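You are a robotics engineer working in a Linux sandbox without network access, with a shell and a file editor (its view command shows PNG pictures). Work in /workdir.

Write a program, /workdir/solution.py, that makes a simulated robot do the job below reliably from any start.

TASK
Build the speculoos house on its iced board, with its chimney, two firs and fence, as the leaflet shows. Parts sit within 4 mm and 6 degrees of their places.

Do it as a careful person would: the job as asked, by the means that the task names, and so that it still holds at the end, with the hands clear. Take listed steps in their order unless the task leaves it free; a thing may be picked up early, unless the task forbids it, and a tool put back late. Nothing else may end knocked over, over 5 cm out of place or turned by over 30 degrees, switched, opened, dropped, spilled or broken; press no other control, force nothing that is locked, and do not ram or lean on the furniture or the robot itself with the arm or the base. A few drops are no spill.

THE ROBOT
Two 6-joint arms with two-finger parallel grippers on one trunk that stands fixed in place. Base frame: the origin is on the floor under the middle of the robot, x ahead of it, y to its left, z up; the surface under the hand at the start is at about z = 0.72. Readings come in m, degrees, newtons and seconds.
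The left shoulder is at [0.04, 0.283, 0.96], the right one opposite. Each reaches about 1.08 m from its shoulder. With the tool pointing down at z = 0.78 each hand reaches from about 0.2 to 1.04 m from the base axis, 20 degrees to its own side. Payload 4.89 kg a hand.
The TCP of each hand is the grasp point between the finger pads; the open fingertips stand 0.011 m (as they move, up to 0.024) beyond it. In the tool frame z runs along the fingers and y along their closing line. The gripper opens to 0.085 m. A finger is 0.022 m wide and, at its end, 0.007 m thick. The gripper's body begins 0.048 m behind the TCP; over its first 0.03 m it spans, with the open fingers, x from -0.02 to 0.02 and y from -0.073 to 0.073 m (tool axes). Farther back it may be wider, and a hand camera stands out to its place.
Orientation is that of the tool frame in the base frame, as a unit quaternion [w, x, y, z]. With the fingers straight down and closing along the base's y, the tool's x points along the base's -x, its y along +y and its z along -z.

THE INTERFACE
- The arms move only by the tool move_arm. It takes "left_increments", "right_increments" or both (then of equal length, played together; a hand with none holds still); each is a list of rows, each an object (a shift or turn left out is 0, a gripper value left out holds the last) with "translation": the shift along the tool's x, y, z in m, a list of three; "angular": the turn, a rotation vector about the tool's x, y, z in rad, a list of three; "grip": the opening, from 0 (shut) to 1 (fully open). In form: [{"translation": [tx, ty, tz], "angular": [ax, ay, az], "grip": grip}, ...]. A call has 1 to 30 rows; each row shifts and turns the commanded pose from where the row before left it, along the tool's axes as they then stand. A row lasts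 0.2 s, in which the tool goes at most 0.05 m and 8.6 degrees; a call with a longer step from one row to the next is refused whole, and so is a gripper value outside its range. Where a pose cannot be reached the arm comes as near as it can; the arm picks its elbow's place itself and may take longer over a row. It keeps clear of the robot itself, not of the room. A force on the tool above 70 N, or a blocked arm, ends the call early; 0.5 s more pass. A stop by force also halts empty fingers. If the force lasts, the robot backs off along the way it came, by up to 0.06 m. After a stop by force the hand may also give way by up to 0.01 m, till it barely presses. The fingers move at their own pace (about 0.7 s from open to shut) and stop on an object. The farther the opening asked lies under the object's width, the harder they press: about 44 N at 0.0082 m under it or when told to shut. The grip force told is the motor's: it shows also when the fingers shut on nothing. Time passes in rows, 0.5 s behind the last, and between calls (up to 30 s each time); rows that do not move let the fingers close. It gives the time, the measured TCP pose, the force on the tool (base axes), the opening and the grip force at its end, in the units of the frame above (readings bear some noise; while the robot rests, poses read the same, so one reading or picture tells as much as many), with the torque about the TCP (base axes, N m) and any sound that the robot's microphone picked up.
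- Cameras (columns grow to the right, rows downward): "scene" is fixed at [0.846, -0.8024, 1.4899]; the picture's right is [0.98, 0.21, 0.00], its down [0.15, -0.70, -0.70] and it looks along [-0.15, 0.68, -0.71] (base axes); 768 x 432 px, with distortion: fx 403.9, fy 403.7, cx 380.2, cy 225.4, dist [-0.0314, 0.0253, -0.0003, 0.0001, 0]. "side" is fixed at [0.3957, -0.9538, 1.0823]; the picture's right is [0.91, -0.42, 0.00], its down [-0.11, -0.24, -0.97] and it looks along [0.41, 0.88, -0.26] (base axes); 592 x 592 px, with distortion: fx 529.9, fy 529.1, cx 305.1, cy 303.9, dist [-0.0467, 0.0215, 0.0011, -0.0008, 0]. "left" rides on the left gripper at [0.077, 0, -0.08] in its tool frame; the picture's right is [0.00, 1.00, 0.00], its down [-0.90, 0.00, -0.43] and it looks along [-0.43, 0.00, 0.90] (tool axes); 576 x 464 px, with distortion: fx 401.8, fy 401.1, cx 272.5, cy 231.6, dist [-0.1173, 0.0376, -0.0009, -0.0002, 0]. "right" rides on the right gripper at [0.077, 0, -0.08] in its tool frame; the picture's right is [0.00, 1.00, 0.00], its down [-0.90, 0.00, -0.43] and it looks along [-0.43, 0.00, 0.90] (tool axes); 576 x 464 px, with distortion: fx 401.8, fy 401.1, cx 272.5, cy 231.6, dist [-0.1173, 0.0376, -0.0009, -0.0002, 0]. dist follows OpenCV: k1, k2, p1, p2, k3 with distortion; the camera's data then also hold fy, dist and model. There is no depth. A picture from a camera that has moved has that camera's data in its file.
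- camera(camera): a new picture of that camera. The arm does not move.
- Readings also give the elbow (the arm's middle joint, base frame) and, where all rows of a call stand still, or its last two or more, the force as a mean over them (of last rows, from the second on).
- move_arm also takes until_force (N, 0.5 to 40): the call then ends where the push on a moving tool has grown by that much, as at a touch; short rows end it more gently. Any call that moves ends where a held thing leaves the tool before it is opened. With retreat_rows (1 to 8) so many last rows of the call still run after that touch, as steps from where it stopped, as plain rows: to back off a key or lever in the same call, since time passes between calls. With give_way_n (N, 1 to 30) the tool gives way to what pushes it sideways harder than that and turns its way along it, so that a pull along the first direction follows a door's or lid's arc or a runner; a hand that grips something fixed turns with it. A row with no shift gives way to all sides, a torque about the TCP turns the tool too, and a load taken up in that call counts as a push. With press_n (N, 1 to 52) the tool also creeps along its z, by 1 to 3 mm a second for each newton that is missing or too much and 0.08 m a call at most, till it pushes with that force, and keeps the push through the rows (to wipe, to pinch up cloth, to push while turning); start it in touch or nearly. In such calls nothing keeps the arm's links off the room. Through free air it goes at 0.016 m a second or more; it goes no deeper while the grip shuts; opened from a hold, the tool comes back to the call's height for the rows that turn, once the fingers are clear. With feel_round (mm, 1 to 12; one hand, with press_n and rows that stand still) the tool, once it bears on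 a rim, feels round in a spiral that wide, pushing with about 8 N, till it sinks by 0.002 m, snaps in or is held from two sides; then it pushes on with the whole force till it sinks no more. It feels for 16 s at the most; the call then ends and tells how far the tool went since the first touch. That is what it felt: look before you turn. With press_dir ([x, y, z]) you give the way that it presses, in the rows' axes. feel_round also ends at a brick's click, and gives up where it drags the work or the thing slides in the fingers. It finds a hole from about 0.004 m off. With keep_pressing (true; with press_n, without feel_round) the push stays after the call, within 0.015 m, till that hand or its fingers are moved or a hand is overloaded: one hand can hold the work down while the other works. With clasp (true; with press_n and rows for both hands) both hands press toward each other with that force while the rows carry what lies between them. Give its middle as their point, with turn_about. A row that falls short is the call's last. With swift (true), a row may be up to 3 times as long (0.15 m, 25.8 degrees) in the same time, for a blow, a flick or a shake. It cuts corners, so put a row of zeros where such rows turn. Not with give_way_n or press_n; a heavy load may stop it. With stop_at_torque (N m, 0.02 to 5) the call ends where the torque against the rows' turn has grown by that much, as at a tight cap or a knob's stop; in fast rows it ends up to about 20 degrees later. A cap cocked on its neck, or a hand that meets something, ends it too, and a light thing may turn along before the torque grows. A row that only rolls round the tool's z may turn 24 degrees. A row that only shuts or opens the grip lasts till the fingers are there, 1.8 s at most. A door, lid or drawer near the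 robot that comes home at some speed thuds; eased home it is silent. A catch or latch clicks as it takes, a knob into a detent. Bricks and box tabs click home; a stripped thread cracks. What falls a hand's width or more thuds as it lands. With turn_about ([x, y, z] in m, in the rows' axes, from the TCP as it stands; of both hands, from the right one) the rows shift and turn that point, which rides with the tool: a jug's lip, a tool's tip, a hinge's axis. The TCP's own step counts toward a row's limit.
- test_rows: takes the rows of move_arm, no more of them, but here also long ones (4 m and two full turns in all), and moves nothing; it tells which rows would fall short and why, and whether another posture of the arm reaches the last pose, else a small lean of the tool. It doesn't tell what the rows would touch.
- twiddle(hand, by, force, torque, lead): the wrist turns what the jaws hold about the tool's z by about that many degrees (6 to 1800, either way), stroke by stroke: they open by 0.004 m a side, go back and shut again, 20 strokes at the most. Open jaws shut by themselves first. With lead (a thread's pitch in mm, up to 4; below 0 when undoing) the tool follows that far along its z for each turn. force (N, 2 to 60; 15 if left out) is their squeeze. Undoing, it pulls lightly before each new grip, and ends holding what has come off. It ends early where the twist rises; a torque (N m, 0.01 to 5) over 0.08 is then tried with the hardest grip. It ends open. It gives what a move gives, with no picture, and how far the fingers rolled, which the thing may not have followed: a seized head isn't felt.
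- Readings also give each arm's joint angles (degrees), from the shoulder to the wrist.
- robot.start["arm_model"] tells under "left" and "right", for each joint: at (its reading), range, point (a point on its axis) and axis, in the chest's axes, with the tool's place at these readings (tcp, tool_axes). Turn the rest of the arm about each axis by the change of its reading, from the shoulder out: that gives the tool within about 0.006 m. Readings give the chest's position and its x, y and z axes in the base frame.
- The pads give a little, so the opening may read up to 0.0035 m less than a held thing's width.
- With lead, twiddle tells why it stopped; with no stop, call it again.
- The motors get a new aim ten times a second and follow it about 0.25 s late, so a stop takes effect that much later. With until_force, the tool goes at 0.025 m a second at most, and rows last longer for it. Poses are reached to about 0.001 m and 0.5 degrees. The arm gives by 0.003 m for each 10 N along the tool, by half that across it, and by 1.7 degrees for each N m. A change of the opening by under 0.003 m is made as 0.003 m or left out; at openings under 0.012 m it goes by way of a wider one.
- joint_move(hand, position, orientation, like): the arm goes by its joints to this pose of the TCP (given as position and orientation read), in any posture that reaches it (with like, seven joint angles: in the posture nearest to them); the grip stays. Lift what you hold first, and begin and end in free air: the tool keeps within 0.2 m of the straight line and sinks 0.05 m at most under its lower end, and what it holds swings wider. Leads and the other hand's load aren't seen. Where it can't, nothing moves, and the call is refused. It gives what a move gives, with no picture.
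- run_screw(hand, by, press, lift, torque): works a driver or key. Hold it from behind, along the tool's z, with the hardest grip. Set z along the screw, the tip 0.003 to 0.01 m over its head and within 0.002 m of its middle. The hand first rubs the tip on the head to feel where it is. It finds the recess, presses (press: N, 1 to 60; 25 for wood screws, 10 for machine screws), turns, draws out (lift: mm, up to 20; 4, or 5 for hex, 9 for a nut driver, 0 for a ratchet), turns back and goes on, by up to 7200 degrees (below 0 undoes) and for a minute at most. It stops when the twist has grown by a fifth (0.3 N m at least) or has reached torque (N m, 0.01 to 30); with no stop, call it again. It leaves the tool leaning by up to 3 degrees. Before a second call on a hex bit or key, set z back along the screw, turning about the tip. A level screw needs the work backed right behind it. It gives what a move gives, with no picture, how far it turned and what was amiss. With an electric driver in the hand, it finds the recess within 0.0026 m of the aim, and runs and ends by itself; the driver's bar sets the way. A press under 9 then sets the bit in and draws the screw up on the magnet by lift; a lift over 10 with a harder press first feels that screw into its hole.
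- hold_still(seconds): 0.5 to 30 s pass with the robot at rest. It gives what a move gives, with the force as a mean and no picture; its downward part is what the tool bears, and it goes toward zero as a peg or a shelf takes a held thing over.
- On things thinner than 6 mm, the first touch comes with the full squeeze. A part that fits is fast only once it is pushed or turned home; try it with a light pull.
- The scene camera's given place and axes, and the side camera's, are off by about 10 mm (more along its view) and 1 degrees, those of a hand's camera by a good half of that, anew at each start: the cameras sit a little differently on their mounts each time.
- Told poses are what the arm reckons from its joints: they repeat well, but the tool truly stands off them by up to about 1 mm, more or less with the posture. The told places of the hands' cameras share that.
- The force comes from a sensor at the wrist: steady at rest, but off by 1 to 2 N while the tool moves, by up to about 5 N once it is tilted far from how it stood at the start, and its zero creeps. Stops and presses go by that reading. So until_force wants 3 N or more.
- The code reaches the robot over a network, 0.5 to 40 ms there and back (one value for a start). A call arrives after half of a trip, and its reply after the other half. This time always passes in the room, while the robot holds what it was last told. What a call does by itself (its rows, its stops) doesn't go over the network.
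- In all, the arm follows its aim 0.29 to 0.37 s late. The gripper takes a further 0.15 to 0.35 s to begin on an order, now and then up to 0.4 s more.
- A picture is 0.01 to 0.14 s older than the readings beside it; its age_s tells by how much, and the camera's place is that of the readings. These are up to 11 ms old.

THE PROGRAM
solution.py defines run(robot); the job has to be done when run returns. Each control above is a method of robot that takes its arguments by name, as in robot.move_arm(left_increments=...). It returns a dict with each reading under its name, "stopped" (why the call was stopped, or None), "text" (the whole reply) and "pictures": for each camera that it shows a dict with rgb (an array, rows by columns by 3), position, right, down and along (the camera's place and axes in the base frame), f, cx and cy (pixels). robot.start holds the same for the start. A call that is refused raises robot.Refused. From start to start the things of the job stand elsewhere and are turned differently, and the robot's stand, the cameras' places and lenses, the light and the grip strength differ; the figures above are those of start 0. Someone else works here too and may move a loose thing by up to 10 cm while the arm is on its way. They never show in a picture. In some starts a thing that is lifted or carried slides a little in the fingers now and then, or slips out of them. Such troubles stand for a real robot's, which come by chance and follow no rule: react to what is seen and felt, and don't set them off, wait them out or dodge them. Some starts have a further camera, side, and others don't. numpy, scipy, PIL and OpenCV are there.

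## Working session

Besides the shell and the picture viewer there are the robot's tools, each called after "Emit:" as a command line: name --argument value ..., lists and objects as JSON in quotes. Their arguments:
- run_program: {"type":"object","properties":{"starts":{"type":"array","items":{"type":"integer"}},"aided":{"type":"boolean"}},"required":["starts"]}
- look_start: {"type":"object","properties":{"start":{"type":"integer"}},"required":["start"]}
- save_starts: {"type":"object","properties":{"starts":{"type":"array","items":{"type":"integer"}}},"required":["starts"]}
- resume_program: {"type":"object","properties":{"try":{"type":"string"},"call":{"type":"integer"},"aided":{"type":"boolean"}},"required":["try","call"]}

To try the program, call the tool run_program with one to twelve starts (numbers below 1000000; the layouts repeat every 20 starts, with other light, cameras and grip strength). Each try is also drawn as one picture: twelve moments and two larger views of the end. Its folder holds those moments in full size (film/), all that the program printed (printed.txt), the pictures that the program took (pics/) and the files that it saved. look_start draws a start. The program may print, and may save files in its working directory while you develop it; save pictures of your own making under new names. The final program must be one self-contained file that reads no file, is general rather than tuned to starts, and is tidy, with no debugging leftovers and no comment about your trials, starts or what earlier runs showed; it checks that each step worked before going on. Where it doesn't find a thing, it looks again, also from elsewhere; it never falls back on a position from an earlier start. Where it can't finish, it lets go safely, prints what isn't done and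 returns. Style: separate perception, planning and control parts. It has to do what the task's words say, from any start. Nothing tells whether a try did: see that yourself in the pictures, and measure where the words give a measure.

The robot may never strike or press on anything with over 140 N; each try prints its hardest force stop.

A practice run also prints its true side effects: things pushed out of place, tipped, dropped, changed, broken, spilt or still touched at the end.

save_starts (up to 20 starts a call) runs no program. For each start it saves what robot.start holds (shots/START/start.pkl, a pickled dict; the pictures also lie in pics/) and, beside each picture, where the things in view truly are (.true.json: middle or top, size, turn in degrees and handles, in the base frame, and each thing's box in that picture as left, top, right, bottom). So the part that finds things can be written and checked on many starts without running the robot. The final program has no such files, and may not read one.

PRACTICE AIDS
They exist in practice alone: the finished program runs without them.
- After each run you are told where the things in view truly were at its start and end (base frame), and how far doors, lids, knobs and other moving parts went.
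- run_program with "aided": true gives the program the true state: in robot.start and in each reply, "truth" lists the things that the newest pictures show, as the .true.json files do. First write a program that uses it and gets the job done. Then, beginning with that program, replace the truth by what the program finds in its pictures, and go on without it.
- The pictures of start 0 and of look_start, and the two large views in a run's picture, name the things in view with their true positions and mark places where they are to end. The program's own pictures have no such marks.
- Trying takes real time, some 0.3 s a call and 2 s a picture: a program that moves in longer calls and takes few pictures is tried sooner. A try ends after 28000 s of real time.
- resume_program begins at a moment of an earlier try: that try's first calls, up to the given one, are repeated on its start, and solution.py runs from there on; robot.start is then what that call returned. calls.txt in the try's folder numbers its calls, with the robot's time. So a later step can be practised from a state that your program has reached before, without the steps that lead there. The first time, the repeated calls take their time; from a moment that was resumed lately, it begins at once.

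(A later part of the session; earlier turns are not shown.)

```bash
cd /workdir && cat src/30* src/35* src/40*
```

```text
# ======================================================================================================================
# Perception
# ======================================================================================================================

COLOURS = ("other", "table", "white", "biscuit", "wood", "pink", "red", "yellow", "green")
TABLE_TINT = np.exp([-0.2, 0.0, 0.137])


def classify(rgb):
    """The index in COLOURS for each pixel of a white-balanced picture."""
    hue, saturation, value = cv2.split(cv2.cvtColor(rgb, cv2.COLOR_RGB2HSV))
    hue = (hue + 60) % 360 - 60
    browner = 27 + 5.5 * saturation - np.clip((70 - value) / 8, 0, 5)
    lit = value > 28
    rules = {
        "table": (hue > 180) & (hue < 213) & (saturation > 0.17) & (value > 45),
        "white": (saturation < 0.15) & (value > 70),
        "biscuit": (hue > 14) & (hue < browner) & (saturation > 0.4) & lit,
        "wood": (hue >= browner) & (hue < 39.5) & (saturation > 0.25) & lit,
        "pink": (hue > -35) & (hue < 12) & (saturation >= 0.15) & (saturation < 0.36) & (value > 60),
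        "red": (hue > -25) & (hue < 12) & (saturation >= 0.36) & lit,
        "yellow": (hue >= 39.5) & (hue < 60) & (saturation > 0.4) & lit,
        "green": (hue > 75) & (hue < 165) & (saturation > 0.35) & lit,
    }
    return np.select(list(rules.values()), [COLOURS.index(name) for name in rules]).astype(np.uint8)


def pick_pixels(image, pixels, interpolation=cv2.INTER_NEAREST):
    """The picture's values at a two-dimensional array of pixel positions."""
    return cv2.remap(image, pixels.astype(np.float32), None, interpolation, borderMode=cv2.BORDER_REPLICATE)


class Camera:
    """What is learnt about a hand camera: its colour cast, and how it sits on its mount."""

    def __init__(self):
        self.cast, self.mount = None, np.eye(4)

    def balanced(self, rgb):
        """A picture without the cast, which is told once from the table's colour."""
        rgb = rgb.astype(np.float32)
        if self.cast is None:
            pixels = cv2.blur(rgb, (5, 5)).reshape(-1, 3) + 1
            tints = pixels / pixels[:, 1:2]
            blueness = np.log(tints[:, 2] / tints[:, 0])
            table = (blueness > 0.12) & (blueness < 0.6) & (pixels[:, 1] > 60)
            if table.mean() < 0.1:
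                return rgb
            self.cast = (np.median(tints[table], axis=0) / TABLE_TINT).astype(np.float32)
        return rgb / self.cast


class View:
    """A picture of a hand camera, with the pose and the opening (mm) of the hand that took it."""

    def __init__(self, picture, camera, tool, opening):
        self.camera, self.tool = camera, tool
        self.rgb = camera.balanced(np.asarray(picture["rgb"]))
        self.labels = classify(cv2.GaussianBlur(self.rgb, (0, 0), 0.6))
        axes = np.column_stack([picture[name] for name in ("right", "down", "along")])
        self.told = frame(Rotation.from_matrix(axes).as_matrix(), picture["position"])
        self.focal = np.array([picture["f"], picture.get("fy", picture["f"])])
        self.centre, self.distortion = np.array([picture["cx"], picture["cy"]]), picture.get("dist", np.zeros(5))
        self.hand = hand_shape(round(opening))

    @property
    def pose(self):
        return self.told @ self.camera.mount

    def project(self, points, pose=None):
        """Pixel positions of points in the base frame; far outside for those that the lens does not take in."""
        local = apply(inverse(self.pose if pose is None else pose), points)
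        x, y = np.moveaxis(local[..., :2] / np.maximum(local[..., 2:], 1e-4), -1, 0)
        k1, k2, p1, p2, k3 = self.distortion
        square = np.minimum(x * x + y * y, 1.5)
        radial = 1 + square * (k1 + square * (k2 + square * k3))
        bent = (x * radial + 2 * p1 * x * y + p2 * (square + 2 * x * x),
                y * radial + 2 * p2 * x * y + p1 * (square + 2 * y * y))
        return np.stack(bent, axis=-1) * self.focal + self.centre

    @cached_property
    def free(self):
        """A mask of the pixels that show neither the picture's rim nor the hand itself."""
        mask = np.zeros(self.labels.shape, np.uint8)
        mask[3:-3, 3:-3] = 1
        for prism in self.hand.prisms[-6:]:
            outline = np.concatenate([prism.outline, along_outline(prism.outline, 3 * MM)[0]])
            points = np.concatenate([lifted(outline, side * prism.half) for side in (-1, 1)])
            pixels = self.project(apply(self.tool @ prism.place, points))
            cv2.fillConvexPoly(mask, cv2.convexHull(np.clip(pixels, -3000, 3000).astype(np.int32)), 0)
        return cv2.erode(mask, np.ones((9, 9), np.uint8))

    def unhidden(self, points, things, own=None):
        """Which points lie in the picture with nothing in front of them. A point's own thing hides it only sharply."""
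        shown = pick_pixels(self.free, self.project(points)[None])[0] > 0
        eye = self.pose[:3, 3]
        for thing in things:
            if shown.any():
                to_body = inverse(thing.pose)
                margin = -0.4 * MM if thing is own else 1.0 * MM
                shown[shown] = ~thing.shape.hides(apply(to_body, eye), apply(to_body, points[shown]), margin)
        return shown

    def backed_by(self, points, things, margin):
        """Which points show in front of one of the things, or within a margin of that."""
        eye, backed = self.pose[:3, 3], np.zeros(len(points), bool)
        for thing in things:
            to_body = inverse(thing.pose)
            backed |= thing.shape.hides(apply(to_body, eye), apply(to_body, eye + 3 * (points - eye)), margin)
        return backed


Contours = namedtuple("Contours", "points first second colours flat groups")
Matches = namedtuple("Matches", "points pixels normals weights rim scale expected")


class Fit(namedtuple("Fit", "pose count expected")):
    """A measured pose, with the number of edge points that agree with it and the number that should."""

    @property
    def share(self):
        return self.count / max(self.expected, 1)

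    @property
    def is_convincing(self):
        return self.share >= 0.55 and self.count >= 25


@lru_cache(maxsize=None)
def contours(kind):
    """The edges by which a kind of thing is measured: those of its prisms, and the rims of its patches."""
    shape = SHAPES[kind]
    spacing = np.clip(np.linalg.norm(shape.high - shape.low) / 70, 1.5 * MM, 5 * MM)
    rows = [prism.edges(spacing) + (prism.colour, False) for prism in shape.prisms if prism.colour]
    for outline, colour, place in shape.patches:
        flat, outward = along_outline(counter_clockwise(outline), min(spacing, 3 * MM))
        rows.append((apply(place, lifted(flat, 0)), np.tile(-place[:3, 1], (len(flat), 1)),
                     lifted(outward if colour else -outward, 0) @ place[:3, :3].T, colour or "biscuit", True))
    points, first, second, colours, flat = zip(*rows)
    counts = [len(p) for p in points]
    points, first, second = (np.concatenate(column) for column in (points, first, second))
    colours, flat = np.repeat([COLOURS.index(c) for c in colours], counts), np.repeat(flat, counts)
    alike = np.column_stack([np.repeat(range(len(counts)), counts), np.round(np.c_[first, second], 2) * ~flat[:, None]])
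    return Contours(points, first, second, colours, flat, np.unique(alike + 0.0, axis=0, return_inverse=True)[1].ravel())


def step_response(profiles, lengths, middle, window):
    """For each offset within the window: the mean of a profile before it, less the mean behind it."""
    sums = np.cumsum(np.pad(profiles, ((0, 0), (1, 0))), axis=1)
    at = np.tile(np.arange(middle - window, middle + window + 1), (len(profiles), 1))
    before, here, behind = (np.take_along_axis(sums, at + side * lengths[:, None], axis=1) for side in (-1, 0, 1))
    return (2 * here - before - behind) / lengths[:, None]


def sharpen(view, pixels, normals):
    """Edge positions to a fraction of a pixel, and the contrast at each."""
    offsets = np.arange(-3.5, 3.6, 0.5)
    colours = pick_pixels(view.rgb, pixels[:, None] + normals[:, None] * offsets[:, None], cv2.INTER_LINEAR)
    change = colours[:, -4:].mean(1) - colours[:, :4].mean(1)
    slopes = np.einsum("nkc,nc->nk", colours[:, 2:] - colours[:, :-2], unit(change))
    slopes = np.maximum(slopes - 0.35 * slopes.max(1, keepdims=True), 0) + 1e-6
    return pixels + normals * (slopes @ offsets[1:-1] / slopes.sum(1))[:, None], np.linalg.norm(change, axis=1)


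def match_edges(view, thing, others, slack):
    """Looks across each visible edge of a thing, as far as the slack, for the place where its colour ends.

    Where there is biscuit on both sides of an edge, only the shading changes, and only a short slack will do.
    """
    edges = contours(thing.kind)
    toward = apply(inverse(thing.pose), view.pose[:3, 3]) - edges.points
    first, second = (np.sum(normals * unit(toward), axis=1) for normals in (edges.first, edges.second))
    crease = ~edges.flat & (first > 0.1) & (second > 0.1)
    used = np.where(edges.flat, first > 0.3, ((first > 0) != (second > 0)) & (np.maximum(first, second) > 0.1)) | crease
    within_face = edges.points - MM * np.where((first > second)[:, None], edges.second, edges.first) * ~edges.flat[:, None]
    used[used] = view.unhidden(apply(thing.pose, edges.points[used]), [thing] + others, thing)
    used[used] = view.unhidden(apply(thing.pose, within_face[used]), [thing], thing)
    outward = edges.second + edges.first * ~edges.flat[:, None]
    rim = used & ~edges.flat & ~crease & (edges.colours == COLOURS.index("biscuit"))
    if rim.any():
        beside = apply(thing.pose, edges.points[rim] + MM * outward[rim])
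        crease[rim] = view.backed_by(beside, [t for t in [thing] + others if t.kind in PARTS], 0)
    used &= ~crease | (slack < 2.1 * MM)
    if used.sum() < 4:
        return None
    points, first, second, colours, flat, groups = (column[used] for column in edges)
    crease, scale = crease[used], view.focal[0] / np.linalg.norm(toward[used], axis=1)
    pixels, ahead, outside = (view.project(apply(thing.pose, points + MM * step))
                              for step in (0, unit(np.cross(first, second)), outward[used]))
    normals = unit(ahead - pixels)[:, ::-1] * (1, -1)
    normals *= np.sign(np.sum((outside - pixels) * normals, axis=1) + 1e-9)[:, None]

    window = int(np.clip(slack * np.median(scale), 3, 60))
    lengths = np.clip(3 * MM * scale, 3, 10).astype(int)
    lines = pixels[:, None] + normals[:, None] * (np.arange(-window - 10, window + 10) + 0.5)[:, None]
    own = pick_pixels(view.labels, lines) == colours[:, None]
    response = step_response(own.astype(float), lengths, window + 10, window)
    shading = step_response(pick_pixels(view.rgb, lines)[..., 0] / 12, np.full(len(own), 3), window + 10, window)
    within = own[:, 8:-8].mean(1) > 0.9
    response[crease] = np.abs(shading[crease]) * within[crease, None]
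    best = np.argmax(response - 0.3 * np.linspace(-1, 1, 2 * window + 1) ** 2, axis=1)
    found = response[np.arange(len(best)), best] > 0.6
    places, contrast = sharpen(view, pixels + normals * (best - window)[:, None], normals)
    clear = pick_pixels(view.free, places[None])[0] > 0
    found &= clear
    shared_error = np.sqrt(1 + np.bincount(groups, found)[groups] / 6)
    weights = np.where(crease, 0.7, 1.0) / (0.4 + 8 / (contrast + 1)) / shared_error
    return Matches(apply(thing.pose, points[found]), places[found], normals[found], weights[found], ~crease[found],
                   scale[found], found.sum() + np.sum(~found & ~crease & ~within & clear))


def fit(things, views, others, spread, slack, axes=None, calibrate=False):
    """The pose of the first of some things, moved as one, at which their edges meet those in the views.

    The spread tells how far they may be from their present poses along and about the axes (mm, degrees), which are the
    first thing's unless given, and the slack how far their edges are looked for. The unknowns are that step, the
    pixels by which blur swells an outline and, with calibrate, the camera's mount.
    """
    spread = np.r_[np.array(spread[:3]) * MM, np.radians(spread[3:]), 0.5]
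    if calibrate:
        spread = np.r_[spread, [6 * MM] * 3, np.radians([1.0] * 3)]
    axes, step = things[0].pose if axes is None else axes, np.zeros(len(spread))

    def motion(at):
        return axes @ twist(at[:6]) @ inverse(axes)

    def misses(at):
        since = motion(at) @ inverse(matched_at)
        return np.concatenate([
            np.sum((view.project(apply(since, m.points), view.told @ twist(at[7:]) if calibrate else None) - m.pixels)
                   * m.normals, axis=1) + at[6] * m.rim for view, m in pairs])

    for reach in (slack, slack, max(slack / 2, 2 * MM), max(slack / 4, 2 * MM), 1.5 * MM, 1.2 * MM):
        matched_at = motion(step)
        trials = [Thing(thing.kind, matched_at @ thing.pose) for thing in things]
        pairs = [(view, match_edges(view, trial, others + [t for t in trials if t is not trial], reach))
                 for view in views for trial in trials]
        pairs = [(view, m) for view, m in pairs if m]
        expected = sum(m.expected for _, m in pairs)
        if sum(len(m.points) for _, m in pairs) < 8:
            return Fit(things[0].pose, 0, expected)
        weights = np.concatenate([m.weights for _, m in pairs])
        base = misses(step)
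        slopes = np.column_stack([(misses(step + 1e-5 * axis) - base) / 1e-5 for axis in np.eye(len(step))]) * spread
        change = np.zeros(len(step))
        for scale in np.geomspace(max(np.percentile(np.abs(base), 95), 0.7), 0.7, 8):
            trust = weights ** 2 / (1 + ((base + slopes @ change) / scale) ** 2)
            change = -np.linalg.solve(slopes.T @ (slopes * trust[:, None]) + np.eye(len(step)),
                                      slopes.T @ (base * trust) + step / spread)
        step = step + change * spread
        if calibrate:
            views[0].camera.mount = twist(step[7:])
    near = np.concatenate([m.scale for _, m in pairs]) * (0.4 if len(views) == 1 else 0.8) * MM
    agreeing = np.abs(misses(step)) < np.maximum(near, 1.5 if len(views) == 1 else 2.0)
    return Fit(motion(step) @ things[0].pose, int(agreeing.sum()), expected)


def silhouette(outline, height, colours, inset, around=None):
    """Template groups for a flat outline (mm) at a height: its colours just within it, and not just outside it."""
    outline = counter_clockwise(outline)
    girth = np.linalg.norm(outline - np.roll(outline, 1, axis=0), axis=1).sum()
    rim, outward = along_outline(outline, girth / 40)
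    return [(rim - outward * inset * MM, height, colours, 1.0),
            (rim + outward * inset * MM, height, around or colours, -1.0)]


@lru_cache(maxsize=None)
def template(kind):
    """How a thing looks from above: groups of (points, height in mm, colours, weight). Below 0, the colours are barred."""
    shape = SHAPES[kind]
    footprint = oblong(*(shape.low[0] / MM, shape.high[0] / MM, shape.low[1] / MM, shape.high[1] / MM))
    if kind == "board":
        sweets = [(np.array([(x, y)]) * MM, 0, (colour,), 0.12) for x, y, colour in SWEETS]
        return silhouette(footprint, 0, ("white",), 7) + sweets
    if kind in RACK_SLOTS:
        tops = [(np.array([(x + dx, y) for dx in (-6, 6)]) * MM, SHAPES[part].high[2] / MM - 12, ("biscuit", "green"), 0.15)
                for part, x, y, _ in RACK_SLOTS[kind]]
        return silhouette(footprint, 0, ("wood", "biscuit"), 7, ("wood",)) + tops
    if kind == "roof":
        knob = silhouette(oblong(KNOB_X - 12, KNOB_X + 12, -12, 12), KNOB_TOP, ("pink",), 5)
        return silhouette(footprint, PLATE, ("biscuit",), 5) + [(points[::3], *rest) for points, *rest in knob]
    if kind == "chimney":
        return silhouette(footprint, 44, ("white",), 4) + [(np.zeros((1, 2)), 20, ("biscuit", "white"), 0.3)]

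    def leaflet_row(up, across, weight):
        points = apply(LEAFLET_FACE, np.array([(x, 0, up) for x in across]) * MM)
        return points[:, :2], points[0, 2] / MM, ("white",), weight
    groups = [leaflet_row(-10, range(-200, 201, 25), -1.0)]
    for up in (10, 60, 110):
        groups += [leaflet_row(up, range(-200, 201, 25), 0.5), leaflet_row(up, (-222, 222), -0.3)]
    return groups


class Map:
    """A grid over a stretch of the table, on which the views are read at any height."""

    def __init__(self, views, low, high, cell):
        self.views, self.low, self.cell = views, np.array(low), cell
        self.grid = np.stack(np.meshgrid(*(np.arange(a, b, cell) for a, b in zip(low, high))), axis=-1)

    def evidence(self, height, colours):
        """From 1, where all views show one of the colours at that height, to -1, where none does; 0 where unseen."""
        points = np.dstack([self.grid, np.full(self.grid.shape[:2], height)])
        total, seen = np.zeros((2,) + self.grid.shape[:2], np.float32)
        for view in self.views:
            pixels = view.project(points)
            free = pick_pixels(view.free, pixels)
            total += free * (2.0 * np.isin(pick_pixels(view.labels, pixels), [COLOURS.index(c) for c in colours]) - 1)
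            seen += free
        return total / np.maximum(seen, 1)


def search(kind, views, low, high, height, yaws=None, count=3):
    """The most likely poses of a thing at a height between two corners, as (score, pose)."""
    groups = template(kind)
    radius = max(np.linalg.norm(points, axis=1).max() for points, *_ in groups)
    cell = float(np.clip(radius / 25, 2 * MM, 5 * MM))
    margin = int(radius / cell) + 2
    area = Map(views, np.array(low) - margin * cell, np.array(high) + margin * cell, cell)
    layers = [area.evidence(height + z * MM, colours) * (weight / len(points)) for points, z, colours, weight in groups]
    rows, columns = np.array(area.grid.shape[:2]) - 2 * margin
    best, best_yaw = np.full((2, rows, columns), -np.inf, np.float32)
    for yaw in np.arange(0, 360, np.clip(np.degrees(2 * cell / radius), 4, 10)) if yaws is None else yaws:
        score = np.zeros((rows, columns), np.float32)
        for layer, (points, *_) in zip(layers, groups):
            for x, y in np.round(points @ turn("z", yaw)[:2, :2].T / cell).astype(int) + margin:
                score += layer[y:y + rows, x:x + columns]
        best_yaw[score > best] = yaw
        best = np.maximum(best, score)
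    found = []
    for _ in range(count):
        y, x = np.unravel_index(np.argmax(best), best.shape)
        pose = shift((*area.grid[y + margin, x + margin], height)) @ turn("z", best_yaw[y, x])
        found.append((best[y, x] / sum(abs(weight) for *_, weight in groups), pose))
        cv2.circle(best, (int(x), int(y)), int(0.6 * radius / cell), -9.0, -1)
    return found


def covered(view, things, margin):
    """A mask of the pixels that the things cover, grown by a margin."""
    mask = np.zeros(view.labels.shape, np.uint8)
    for thing in things:
        own = np.zeros_like(mask)
        for prism in thing.shape.prisms:
            front, back = (np.clip(view.project(apply(thing.pose @ prism.place, lifted(prism.outline, side * prism.half))),
                                   -3000, 3000).astype(np.int32) for side in (-1, 1))
            sides = np.stack([front, np.roll(front, 1, axis=0), np.roll(back, 1, axis=0), back], axis=1)
            for face in [front, back, *sides]:
                cv2.fillPoly(own, [face], 1)
        reach = int(min(margin * view.focal[0] / np.linalg.norm(view.pose[:3, 3] - thing.centre), 12))
        mask |= cv2.dilate(own, np.ones((2 * reach + 1, 2 * reach + 1), np.uint8))
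    return mask > 0


def unexplained(view, kind, others):
    """For each pixel: 1 if it looks like a kind of part and no other thing accounts for it, below 0 if it does not."""
    brown = np.isin(view.labels, [COLOURS.index(c) for c in ("biscuit", "green")]).astype(np.uint8)
    brown = cv2.morphologyEx(cv2.morphologyEx(brown, cv2.MORPH_CLOSE, np.ones((5, 5))), cv2.MORPH_OPEN, np.ones((3, 3)))
    extra = view.labels == COLOURS.index({"roof": "pink", "chimney": "white"}.get(kind, "yellow"))
    size = 2 * int(14 * MM * view.focal[0] / (view.pose[2, 3] - NOMINAL_TABLE)) + 1
    enclosed = cv2.morphologyEx(brown, cv2.MORPH_CLOSE, np.ones((2 * size, 2 * size))) > 0
    worth = np.where(brown > 0, 1.0, np.where(extra & (enclosed | (kind in BLOCKS)), 0.0, -1.0))
    taken = covered(view, [t for t in others if t.kind in PARTS + ["leaflet", "cloth"]], 2 * MM)
    return (np.where(taken, np.minimum(worth, 0.15), worth) * view.free).astype(np.float32)


def search_any_way_up(kind, views, others, middle, reach, table, count=6):
    """The poses in which a part best covers the biscuit that is not accounted for, within reach of a point.

    Random poses around the likeliest points are bettered by random steps that grow ever smaller.
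    """
    shape, random = SHAPES[kind], np.random.default_rng(0)
    faces = [prism.faces(shape.radius / 7) for prism in shape.prisms]
    points, normals = (np.concatenate(column) for column in zip(*faces))
    points, corners = points - shape.middle, shape.corners - shape.middle
    maps = [unexplained(view, kind, others) for view in views]

    def blurred(blur):
        return [cv2.GaussianBlur(image, (0, 0), blur * view.focal[0] / (view.pose[2, 3] - table))
                for view, image in zip(views, maps)]

    def worth(images, turns, centres):
        matrices = Rotation.from_quat(turns).as_matrix()
        placed, total = points @ matrices.transpose(0, 2, 1) + centres[:, None], 0
        for view, image in zip(views, images):
            facing = np.einsum("nji,nj->ni", matrices, unit(view.pose[:3, 3] - centres)) @ normals.T
            total = total + np.sum(pick_pixels(image, view.project(placed), cv2.INTER_LINEAR) * np.maximum(facing, 0), 1)
        sunk = table - centres[:, 2] - (matrices[:, 2] @ corners.T).min(1)
        return total / len(points) - 20 * np.maximum(sunk, 0)

    ranges = [np.arange(c - reach, c + reach, 6 * MM) for c in middle[:2]] + [table + np.arange(4, 160, 6) * MM]
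    cells = np.stack(np.meshgrid(*ranges), axis=-1).reshape(len(ranges[1]), -1, 3)
    likely = np.mean([pick_pixels(image, view.project(cells)) for view, image in zip(views, blurred(4 * MM))], axis=0)
    chances = np.maximum(likely.ravel() - 0.5 * max(likely.max(), 0.2), 0)
    if not chances.any():
        return []
    centres = cells.reshape(-1, 3)[random.choice(len(chances), 3000, p=chances / chances.sum())]
    lying = Rotation.from_euler("xz", np.c_[random.choice([0, 90, 90], 1500), random.uniform(0, 360, 1500)], degrees=True)
    turns = np.r_[lying.as_quat(), unit(random.normal(size=(1500, 4)))]
    for stride, kept, trials in ((8, 240, 12), (6, 120, 24), (4, 60, 40), (2.5, 40, 40), (1.5, 30, 40)):
        images = blurred(stride * MM / 2)
        scores = worth(images, turns, centres)
        best = np.argsort(-scores)[:kept]
        turns, centres, scores = turns[best], centres[best], scores[best]
        for _ in range(3):
            steps = random.normal(size=(kept * trials, 6)) * random.uniform(0.2, 1, (kept * trials, 1)) * stride * MM
            turned = Rotation.from_rotvec(steps[:, 3:] * 2 / shape.radius) * Rotation.from_quat(turns.repeat(trials, 0))
            turned, moved = turned.as_quat(), centres.repeat(trials, 0) + steps[:, :3]
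            tried = worth(images, turned, moved)
            pick = np.argmax(tried.reshape(kept, trials), axis=1) + trials * np.arange(kept)
            better = tried[pick] > scores
            turns[better], centres[better], scores[better] = turned[pick][better], moved[pick][better], tried[pick][better]
    found = []
    for index in np.argsort(-scores):
        pose = frame(Rotation.from_quat(turns[index]).as_matrix(), centres[index]) @ shift(-shape.middle)
        if all(min(apart(pose, same)[1] for same in seatings(kind, other)) > 12 for other in found):
            found.append(pose)
    return found[:count]
```

```bash
cd /workdir && cat src/45* src/50* src/60*
```

```text
# How far a thing may be from where it is believed to be, along and about its axes (mm, degrees).
UPRIGHT = (8, 8, 0.7, 0.03, 0.02, 3)
ANY_WAY = (10, 10, 6, 8, 8, 10)
HELD_FAST = (0.1, 0.5, 0.05, 0.05, 0.02, 0.15)
HELD_AFTER_SLIDE = (1, 0.5, 2, 0.05, 2, 0.15)

SEATED_WITHIN = (3 * MM, 4.0)
WORK_AREA = np.array([(0.33, -0.68), (1.1, 0.6)])
CLOTH_HEIGHTS = {"yellow": 125, "red": 65}


class Scene:
    """What is known of the table and the things on it."""

    def __init__(self):
        self.things, self.table, self.board, self.bare_spots = [], NOMINAL_TABLE, None, []

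    def loose(self, kind):
        return [thing for thing in self.things if thing.kind == kind and thing.seat is None]

    def seated(self):
        return [thing for thing in self.things if thing.seat is not None]

    def besides(self, *left_out):
        return [thing for thing in self.things if thing not in left_out]

    def riders(self, base):
        """The parts that stand on the board or on a rack."""
        if base.kind in PARTS:
            return []
        feet = [(t, apply(inverse(base.pose), t.pose[:3, 3])) for t in self.things if t.kind in PARTS]
        return [t for t, foot in feet if np.all(np.abs(foot[:2]) < base.shape.high[:2])
                and (t.seat is not None or abs(foot[2]) < 5 * MM)]

    def level_under(self, pose):
        """The height of the table, the racks or the board, if a part at that pose stands upright there."""
        levels = self.table + np.array([0, RACK_HEIGHT, BOARD_HEIGHT]) * MM
        on_board = self.board and np.all(np.abs(apply(inverse(self.board.pose), pose[:3, 3])[:2]) < (0.16, 0.105))
        level = levels[2] if on_board else min(levels[:2], key=lambda height: abs(height - pose[2, 3]))
        return level if tilt(pose) < 2.5 and abs(level - pose[2, 3]) < 4.6 * MM else None

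    def nearest_seat(self, kind, pose):
        """The seat that a part at a pose comes nearest to filling, and how far off it is (m, degrees)."""
        middle = shift(SHAPES[kind].middle)
        options = [(seat, *apart(self.board.pose @ seat @ middle, pose @ middle))
                   for place in SEATS[kind] for seat in seatings(kind, place)]
        return min(options, key=lambda option: option[1] + option[2] * MM)

    def put(self, thing, pose):
        """Believes a thing to be at a pose, together with what stands on it. A part may thereby turn out seated."""
        for rider in self.riders(thing):
            rider.pose = pose @ inverse(thing.pose) @ rider.pose
        thing.pose, thing.seat = pose, None
        if thing.kind in PARTS:
            seat, distance, angle = self.nearest_seat(thing.kind, pose)
            if distance < SEATED_WITHIN[0] and angle < SEATED_WITHIN[1]:
                thing.pose, thing.seat = self.board.pose @ seat, seat

    # Measuring

    def best_views(self, thing, views, count=3):
        """The nearest views that show the thing, all from one camera."""
        points = apply(thing.pose, contours(thing.kind).points)
        worth = [view.unhidden(points, []).mean() ** 2 / np.linalg.norm(view.pose[:3, 3] - thing.centre) for view in views]
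        ranked = [views[i] for i in np.argsort(worth)[::-1] if worth[i] > 0.3]
        return [view for view in ranked if view.camera is ranked[0].camera][:count]

    def measure(self, thing, views, slack, others=None):
        """Fits a thing near its believed pose, without changing the belief.

        The board is fitted together with what is built on it. A part that stands upright is measured more exactly by
        taking it to be so.
        """
        others = self.besides(thing) if others is None else others
        if thing.kind not in PARTS:
            level = self.table + {"board": BOARD_HEIGHT, "leaflet": 0}.get(thing.kind, RACK_HEIGHT) * MM
            whole = [thing] + (self.seated() if thing is self.board else [])
            to_level = levelled(thing.pose, level) @ inverse(thing.pose)
            return fit([Thing(t.kind, to_level @ t.pose) for t in whole], views,
                       [t for t in others if t not in whole], UPRIGHT, slack)
        free = fit([thing], views, others, ANY_WAY, slack)
        starts = [levelled(pose, level) for pose in (free.pose, thing.pose) if (level := self.level_under(pose))]
        upright = max((fit([Thing(thing.kind, start)], views, others, UPRIGHT, slack) for start in starts),
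                      key=lambda result: result.count, default=free)
        return free if free.count > 1.2 * upright.count else upright

    def measure_held(self, part, view):
        """Fits a part in the fingers: as it was, or else after sliding down and swinging by its own weight."""
        pads, others = view.tool @ mm(z=PAD_DEPTH), self.besides(part)
        lever = apply(inverse(pads), part.centre) @ np.cross(-UP @ pads[:3, :3], (0, 1, 0))
        swinging = lever ** 2 / (lever ** 2 + (13 * MM) ** 2)

        def after(drop):
            pose = swung(part.pose, pads[:3, 3], pads[:3, 1] * drop * swinging / (lever + 1e-9))
            return fit([Thing(part.kind, raised(pose, drop * (swinging - 1)))], [view], others, HELD_AFTER_SLIDE, 2 * MM, pads)
        fast = fit([part], [view], others, HELD_FAST, 2 * MM, pads)
        slid = max((after(drop * MM) for drop in (2, 5, 9, 14, 20)), key=lambda result: result.count * result.share)
        sunk = part.centre[2] - apply(slid.pose, part.shape.middle)[2]
        return slid if slid.is_convincing and slid.count > 1.2 * fast.count + 5 and sunk > 2 * MM else fast

    def review(self, views):
        """Updates the board and those parts that the views show clearly, but for those that are built over."""
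        result = self.measure(self.board, views, 4 * MM)
        if result.is_convincing:
            self.put(self.board, result.pose)
        for part in [thing for thing in self.things if thing.kind in PARTS]:
            result = self.measure(part, views, 10 * MM)
            distance, angle = apart(result.pose, part.pose)
            if result.share > 0.7 and result.count > 80 and (distance > 2.5 * MM or angle > 3):
                as_believed = fit([part], views, self.besides(part), (1, 1, 1, 1, 1, 1), 2 * MM)
                if result.count > 1.3 * as_believed.count:
                    self.put(part, result.pose)

    # Searching

    def seek(self, kind, views, area=WORK_AREA, missed=None):
        """Searches an area for a further thing of a kind, right way up, or for one that is missed. Gives it or None."""
        height = {"board": BOARD_HEIGHT, "leaflet": 0}.get(kind, RACK_HEIGHT / 2 if kind in PARTS else RACK_HEIGHT)
        yaws = range(-30, 31, 3) if kind == "leaflet" else None
        others = self.besides(missed, *(self.riders(missed) if missed else ()))
        known = [t for t in others if t.kind.split()[-1] == kind.split()[-1]]
        found = search(kind, views, *area, self.table + height * MM, yaws, 4)
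        found = [(score, pose) for score, pose in found if all(apart(t.pose, pose)[0] > 0.5 * t.shape.radius for t in known)]
        for score, pose in found:
            if score < max(0.3, 0.7 * found[0][0]):
                break
            guesses = [Thing(kind, pose @ turn("z", angle)) for angle in ((0, 180) if kind == "board" else (0,))]
            for count in (3, 1):
                chosen = self.best_views(guesses[0], views, count)
                result = max((self.measure(guess, chosen, 8 * MM, others) for guess in guesses), key=lambda r: r.count)
                if result.is_convincing:
                    return Thing(kind, result.pose)
        return None

    def relocate(self, thing, views, reach):
        """Searches the surroundings of a thing that is no longer where it was. Tells whether it was found."""
        for base in [t for t in self.things if t.kind in ("board", *RACK_SLOTS) and thing in [t] + self.riders(t)]:
            found = self.seek(base.kind, views, base.centre[:2] + [(-0.12, -0.12), (0.12, 0.12)], base)
            if found:
                flipped = base.kind != "board" and apart(found.pose, base.pose)[1] > 90
                self.put(base, found.pose @ turn("z", 180 * flipped))
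            if base is thing:
                return bool(found)
        others = self.besides(thing)
        guesses = [thing.pose] + search_any_way_up(thing.kind, views, others, thing.centre, reach, self.table)
        results = [self.measure(Thing(thing.kind, pose), views, 5 * MM, others) for pose in guesses]
        result = max(results, key=lambda r: r.count * r.share)
        if result.is_convincing:
            self.put(thing, result.pose)
        return result.is_convincing

    def take_stock(self, views):
        """Adds what the views show of the kit and the leaflet. Gives the kinds that are still missing."""
        behind = np.array([(self.board.centre[0] + 0.09, -0.4), (1.2, 0.4)])
        missing = []
        for kind, count in (("wall rack", 1), ("roof rack", 1), ("roof", 2), ("chimney", 1), ("leaflet", 1)):
            while len(self.loose(kind)) < count:
                thing = self.seek(kind, views, behind if kind == "leaflet" else WORK_AREA)
                if thing is None:
                    missing.append(kind)
                    break
                self.things.append(thing)
                if kind in RACK_SLOTS:
                    self.fill_rack(thing, views)
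        return missing

    def fill_rack(self, rack, views):
        """Adds the parts that stand in a rack, trying it either way round, and the gables in either order."""
        others = self.besides(rack)
        chosen = self.best_views(rack, views)

        def tried(pose, names):
            parts = [Thing(names.get(kind, kind), pose @ mm(x, y)) for kind, x, y, _ in RACK_SLOTS[rack.kind]]
            around = others + [Thing(rack.kind, pose)]
            results = [fit([p], chosen, around + [q for q in parts if q is not p], UPRIGHT, 5 * MM) for p in parts]
            return sum(r.count * r.share for r in results), pose, parts, results
        best = max((tried(rack.pose @ turn("z", angle), {}) for angle in (0, 180)), key=lambda t: t[0])
        if rack.kind == "wall rack":
            swapped = tried(best[1], {"door gable": "window gable", "window gable": "door gable"})
            best = swapped if swapped[0] > 1.03 * best[0] else best
        _, rack.pose, parts, results = best
        for part, result in zip(parts, results):
            if result.is_convincing:
                part.pose = result.pose
        self.things += parts

    def map_table(self, views):
        """Adds the cloths as obstacles, and notes where the table is bare enough to set a part down."""
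        area = Map(views, *(WORK_AREA + [(-0.05, -0.1), (0, 0.15)]), 5 * MM)
        for colour, height in CLOTH_HEIGHTS.items():
            mask = (area.evidence(self.table + height * MM / 2, (colour,)) > 0.1).astype(np.uint8)
            mask = cv2.morphologyEx(mask, cv2.MORPH_OPEN, np.ones((5, 5), np.uint8))
            for blob in cv2.findContours(mask, cv2.RETR_EXTERNAL, cv2.CHAIN_APPROX_SIMPLE)[0]:
                if cv2.contourArea(blob) * area.cell ** 2 > 0.003:
                    outline = (area.low + cv2.convexHull(blob)[:, 0] * area.cell) / MM
                    prism = Prism(outline, height, None, mm(z=height / 2) @ FACING_UP)
                    self.things.append(Thing("cloth", shift(UP * self.table), Shape([prism])))
        bare = (area.evidence(self.table, ("table",)) > 0.3).astype(np.uint8)
        bare = cv2.morphologyEx(bare, cv2.MORPH_CLOSE, np.ones((3, 3), np.uint8))
        room = cv2.distanceTransform(np.pad(bare, 1), cv2.DIST_L2, 5)[1:-1, 1:-1] * area.cell
        spots = area.grid[::8, ::8][room[::8, ::8] > 0.08]
        self.bare_spots = sorted(spots, key=lambda spot: np.linalg.norm(spot - (0.48, 0)))


# ======================================================================================================================
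# Planning
# ======================================================================================================================

class Arm:
    """Kinematics of one arm, elbow up. Its own joint angles (rad) are: swing, shoulder, elbow and three of the wrist."""

    LIMITS = np.radians([[-150, 150], [-20, 125], [11, 150], [-100, 110], [17, 163], [-172, 172]])

    def __init__(self, model, chest):
        points, axes = np.array(model["point"]) + chest, np.array(model["axis"])
        across = axes[1]

        def in_plane(a, b):
            return np.linalg.norm(b - a - across * ((b - a) @ across))
        self.base = points[0]
        self.upper, self.fore = in_plane(points[1], points[3]), in_plane(points[3], points[4])
        self.offset = (points[5] - points[0]) @ across
        self.link = abs((points[6] - points[5]) @ axes[5])
        self.tool = abs((np.array(model["tcp"]) + chest - points[5]) @ axes[6])

    def joints(self, pose):
        """The joint angles at a pose of the TCP, however far out it is."""
        along = pose[:3, 2]
        wrist = pose[:3, 3] - along * self.tool - self.base
        swing = np.arctan2(wrist[1], wrist[0]) - np.arcsin(np.clip(self.offset / np.hypot(*wrist[:2]), -1, 1))
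        ahead, across = np.array([np.cos(swing), np.sin(swing), 0]), np.array([-np.sin(swing), np.cos(swing), 0])
        axis = unit(np.cross(along, across))
        out, up = (wrist - axis * self.link) @ ahead, (wrist - axis * self.link)[2]
        elbow = np.arccos(np.clip((out ** 2 + up ** 2 - self.upper ** 2 - self.fore ** 2)
                                  / (2 * self.upper * self.fore), -1, 1))
        shoulder = np.arctan2(up, out) + np.arctan2(self.fore * np.sin(elbow), self.upper + self.fore * np.cos(elbow))
        return np.array([swing, shoulder, elbow, np.arctan2(axis[2], axis @ ahead), np.arccos(along @ across),
                         np.arctan2(axis @ pose[:3, 1], -axis @ pose[:3, 0])])

    def reaches(self, pose, spare=3):
        """Whether all joints keep some degrees from their limits at a pose."""
        return bool(np.all(np.abs(self.joints(pose) - self.LIMITS.mean(1))
                           < np.ptp(self.LIMITS, axis=1) / 2 - np.radians(spare)))

    def layout(self, joints):
        """The pose of the TCP, and balls (x, y, z, radius) that cover the forearm and the wrist."""
        swing, shoulder, elbow, pitch, bend, roll = joints
        ahead, across = np.array([np.cos(swing), np.sin(swing), 0]), np.array([-np.sin(swing), np.cos(swing), 0])

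        def toward(angle):
            return ahead * np.cos(angle) + UP * np.sin(angle)
        middle = self.base + toward(shoulder) * self.upper
        first = middle + toward(shoulder - elbow) * self.fore
        second = first + across * self.offset
        axis = toward(pitch)
        third = second + axis * self.link
        along = across * np.cos(bend) + toward(pitch - np.pi / 2) * np.sin(bend)
        side = np.cross(along, axis)
        x = -axis * np.cos(roll) - side * np.sin(roll)
        pose = frame(np.column_stack([x, np.cross(along, x), along]), third + along * self.tool)
        balls = [np.r_[middle + (first - middle) * t, 0.055] for t in np.linspace(0.3, 1, 5)]
        balls += [np.r_[point, 0.058] for point in ((first + second) / 2, second, third, third + along * 0.04)]
        return pose, np.array(balls)

    def sweep(self, start, end):
        """The poses that the TCP passes as all joints go evenly from one pose to another, one for each row."""
        first, last = self.joints(start), self.joints(end)

        def poses(count):
            return [self.layout(first + (last - first) * t)[0] for t in np.linspace(0, 1, count + 1)]
        probe = poses(12)
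        steps = np.array([apart(a, b) for a, b in zip(probe, probe[1:])]) / (0.04, 7.5)
        return poses(int(np.ceil(12 * steps.max() + 1e-6)))[1:]


Grasp = namedtuple("Grasp", "tool width cost")
Transfer = namedtuple("Transfer", "hand part grasp seat target cost")

GRIP_SPOTS = {
    "door gable": [(0, 100), (15, 92), (-15, 92), (25, 85), (-25, 85)],
    "side wall": [(x, 58) for x in range(-42, 43, 14)],
    "forked fir": [(0, 56)],
    "pointed fir": [(side * x, z) for side in (-1, 1) for x in (17.5, 19.5, 22) for z in (46, 52)],
    "fence": [(x, z) for x in range(-27, 28, 9) for z in (29.5, 32.5)],
    "roof": [(KNOB_X, 22), (KNOB_X, 24)],
    "chimney": [(0, 32)],
}
GRIP_SPOTS["window gable"] = GRIP_SPOTS["door gable"]
STANDOFF = 45.0
TIGHT, ROOMY = 1.8 * MM, 22 * MM


def approach_opening(width):
    return round(width + (11 if width < 10 else 16))


def release_opening(width):
    return round(width + 8)


def backed(tool, distance=STANDOFF):
    """A pose of the tool, drawn back along its fingers (mm)."""
    return tool @ mm(z=-distance)


def between_pads(hold):
    """A part's pose in the tool's frame, once the pads have squared and centred it."""
    normal = hold[:3, np.argmax(np.abs(hold[1, :2]))]
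    hold = swung(hold, np.array([0, 0, PAD_DEPTH * MM]), np.cross(normal, (0, np.sign(normal[1]), 0)))
    middles = np.array([(0, 0, 0), (KNOB_X * MM, 0, 0)])
    return shift((0, -min(apply(hold, middles)[:, 1], key=abs), 0)) @ hold


@lru_cache(maxsize=None)
def grasps(kind):
    """The ways to hold a part: by two opposite faces, with the fingers upright or leaning along these."""
    shape, found = SHAPES[kind], []
    pad = np.array([(x, 0, z) for x in range(-10, 11, 2) for z in range(-13, 24, 2)]) * MM
    sides = (0, 90, 180, 270) if kind in BLOCKS else (0, 180)
    for (x, z), lean, side in itertools.product(GRIP_SPOTS[kind], range(-50, 51, 10), sides):
        tool = mm(x, 0, z) @ turn("z", side) @ turn("y", lean) @ POINTING_DOWN @ mm(z=-PAD_DEPTH)
        width = {"roof": KNOB_WIDTH, "chimney": 36 if side % 180 else 22}.get(kind, PLATE)
        area = 4 * np.sum(shape.distances(apply(tool, pad)) < 0)
        if area > 180 and shape.distance(apply(tool, hand_shape(release_opening(width)).hull_points())) > TIGHT:
            found.append(Grasp(tool, width, abs(lean) + 0.3 * abs(x) + 5000 / area + side % 180 / 6))
    return found


class Planner:
    """Chooses grasps, viewpoints and ways that the arms reach and that keep clear of the scene."""

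    def __init__(self, scene, arms):
        self.scene, self.arms = scene, arms

    def clearance(self, bodies, limit, skip=None, spacing=4 * MM):
        """The least distance from bodies, each a shape and a pose, to the table and the things on it."""
        least = limit
        for shape, pose in bodies:
            points, middle = apply(pose, shape.hull_points(spacing)), apply(pose, shape.middle)
            least = min(least, points[:, 2].min() - self.scene.table)
            for thing in self.scene.besides(skip):
                if np.linalg.norm(thing.centre - middle) < shape.radius + thing.shape.radius + limit:
                    least = min(least, thing.shape.distance(apply(inverse(thing.pose), points), limit),
                                shape.distance(apply(inverse(pose) @ thing.pose, thing.shape.corners), limit))
        return least

    def arm_is_clear(self, hand, tool):
        balls = self.arms[hand].layout(self.arms[hand].joints(tool))[1]
        return all(thing.shape.distance(apply(inverse(thing.pose), balls[:, :3]), 0.08) > balls[:, 3].max() + 0.01
                   for thing in self.scene.loose("leaflet") + self.scene.loose("cloth"))

    def is_roomy(self, hand, tool, opening):
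        return self.clearance([(hand_shape(opening), tool)], 0.03, None, 0.01) > ROOMY and self.arm_is_clear(hand, tool)

    def free_height(self, part, pose):
        """How far a part has to rise from a pose to be free of what surrounds it there."""
        for height in np.arange(0.01, 0.16, 0.004):
            if self.clearance([(part.shape, raised(pose, height))], 0.01, part) > 5.5 * MM:
                return height
        return 0.16

    def within_reach(self, hand, tool, pivot):
        """The pose, tipped about a point toward the arm's base as far as it takes to reach it; or None."""
        arm = self.arms[hand]
        axis = unit(np.cross(pivot - arm.base, UP))
        for angle in np.radians(np.arange(0, 46, 3)):
            tipped = swung(tool, pivot, axis * angle)
            if arm.reaches(tipped, spare=6):
                return tipped
        return None

    def viewpoint(self, hand, target, distance, yaw=0, pitch=0, sideways=0):
        """A pose from which the hand's camera shows a point above its fingers; or None."""
        attitude = turn("z", yaw) @ turn("y", pitch) @ turn("x", sideways) @ POINTING_DOWN
        camera = attitude @ CAMERA_MOUNT
        tool = shift(target - apply(camera, unit(np.array([0, -0.08, 1])) * distance)) @ attitude
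        tool = self.within_reach(hand, tool, np.array(target))
        return tool if tool is not None and self.is_roomy(hand, tool, FULL_OPENING) else None

    def side_view(self, hand, part, tool, opening):
        """A pose beside and above a grasp from which the camera sees most of the part's face; or None."""
        points, options = apply(part.pose, contours(part.kind).points[::3]), []
        for aside, back in itertools.product((-75, 75), (80, 120)):
            pose = self.within_reach(hand, tool @ mm(0, aside, -back), part.centre)
            if pose is not None and self.is_roomy(hand, pose, opening):
                eye, hidden = (pose @ CAMERA_MOUNT)[:3, 3], np.zeros(len(points), bool)
                for thing in self.scene.besides(part):
                    hidden |= thing.shape.hides(apply(inverse(thing.pose), eye), apply(inverse(thing.pose), points), 0)
                options.append((hidden.mean() + back / 200, pose))
        return min(options, key=lambda option: option[0], default=(0, None))[1]

    def route(self, hand, start, end, opening, part=None, hold=None):
        """A way up from one pose, across, and down to another, as three lists of poses; or None.

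        A part that is carried has the pose hold in the tool's frame.
        """
        arm = self.arms[hand]

        def room(tool):
            bodies = [(hand_shape(opening), tool)] + ([(part.shape, tool @ hold)] if part else [])
            return self.clearance(bodies, 1.1 * ROOMY, part, 0.01)

        def ladder(foot):
            rungs, least = [foot], room(foot)
            for height in np.arange(0.025, 0.3, 0.025):
                rung = self.within_reach(hand, raised(foot, height), foot[:3, 3] + UP * height)
                if rung is None or min(room(pose) for pose in line(rungs[-1], rung, 0.013)) < min(least - MM, 4 * MM):
                    break
                rungs.append(rung)
            return rungs

        ups, downs = ladder(start), ladder(end)
        for level in np.arange(max(start[2, 3], end[2, 3]), 1.35, 0.025):
            up, down = ([rung for rung in rungs if rung[2, 3] < level + 0.013] for rungs in (ups, downs))
            across = arm.sweep(up[-1], down[-1])
            if all(room(pose) > ROOMY and self.arm_is_clear(hand, pose) for pose in [up[-1]] + across):
                return up[1:], across, down[-2::-1]
            if len(up) == len(ups) and len(down) == len(downs):
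                break
        return None

    def strain(self, hand, tool, rise):
        """What it costs to work at a pose, to back off from it and to rise from it; None if out of reach."""
        arm = self.arms[hand]
        if not all(arm.reaches(pose) for pose in (tool, backed(tool), raised(tool, rise))):
            return None
        elbow, roll = np.degrees(arm.joints(raised(tool, rise))[[2, 5]])
        return 1.5 * max(0, 35 - elbow) + 0.03 * abs(roll)

    def hand_fits(self, hand, part, tool, grasp, opening, rise):
        """Whether the hand has room at a pose, as it backs off open, and as it rises shut."""
        wide, shut = hand_shape(opening), hand_shape(round(grasp.width))
        bodies = [(wide, backed(tool, d)) for d in (0, STANDOFF / 2, STANDOFF)]
        bodies += [(shut, raised(tool, h)) for h in np.arange(rise, 0.005, -0.015)]
        return all(self.clearance([body], 0.005, part) > TIGHT for body in bodies) and self.arm_is_clear(hand, tool)

    def transfer(self, parts, targets, hands=HANDS):
        """The easiest way to bring one of the parts to one of the targets, each a seat (or None) and a pose."""
        rises = [self.free_height(parts[0], pose) for _, pose in targets]
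        options = []
        for part in parts:
            lift = self.free_height(part, part.pose)
            for hand, grasp in itertools.product(hands, grasps(part.kind)):
                taking = self.strain(hand, part.pose @ grasp.tool, lift)
                crossing = 40 * max(0, part.centre[1] * (1 if hand == "right" else -1))
                for (seat, pose), rise in zip(targets, rises) if taking is not None else ():
                    setting = self.strain(hand, pose @ grasp.tool, rise)
                    if setting is not None:
                        cost = grasp.cost + taking + setting + crossing - 20 * pose[0, 3]
                        options.append((Transfer(hand, part, grasp, seat, pose, cost), lift, rise))
        blocked = set()
        for option, lift, rise in sorted(options, key=lambda entry: entry[0].cost):
            hand, part, grasp, _, target, _ = option
            take, put = part.pose @ grasp.tool, target @ grasp.tool
            ends = (take, approach_opening(grasp.width), lift), (put, release_opening(grasp.width), rise)
            for tool, opening, height in ends:
                if tool.tobytes() in blocked or not self.hand_fits(hand, part, tool, grasp, opening, height):
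                    blocked.add(tool.tobytes())
                    break
            else:
                if self.route(hand, raised(take, lift), raised(put, rise), round(grasp.width), part, inverse(grasp.tool)):
                    return option
        return None

    def seatings(self, kind, seat):
        """The targets for a seat: all parts but the roof halves fit it either way round."""
        turned = [seat @ turn("z", angle) for angle in ((0,) if kind == "roof" else (0, 180))]
        return [(pose, self.scene.board.pose @ pose) for pose in turned]

    def next_move(self, kind, seats):
        """The transfer to the hardest of the seats, while there is a choice of parts; or else one to a stopover."""
        parts = self.scene.loose(kind)
        direct = [move for seat in seats if parts for move in [self.transfer(parts, self.seatings(kind, seat))] if move]
        if direct or not parts or kind not in BLOCKS:
            return max(direct, key=lambda move: move.cost, default=None)
        part, pose = parts[0], parts[0].pose
        for spot, yaw in itertools.product(self.scene.bare_spots[:12:3], range(0, 360, 45)):
            part.pose = stopover = shift((*spot, self.scene.table)) @ turn("z", yaw)
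            onward = self.transfer([part], self.seatings(kind, seats[0]))
            part.pose = pose
            there = onward and self.transfer([part], [(None, stopover)])
            if there:
                return there
        return None
```

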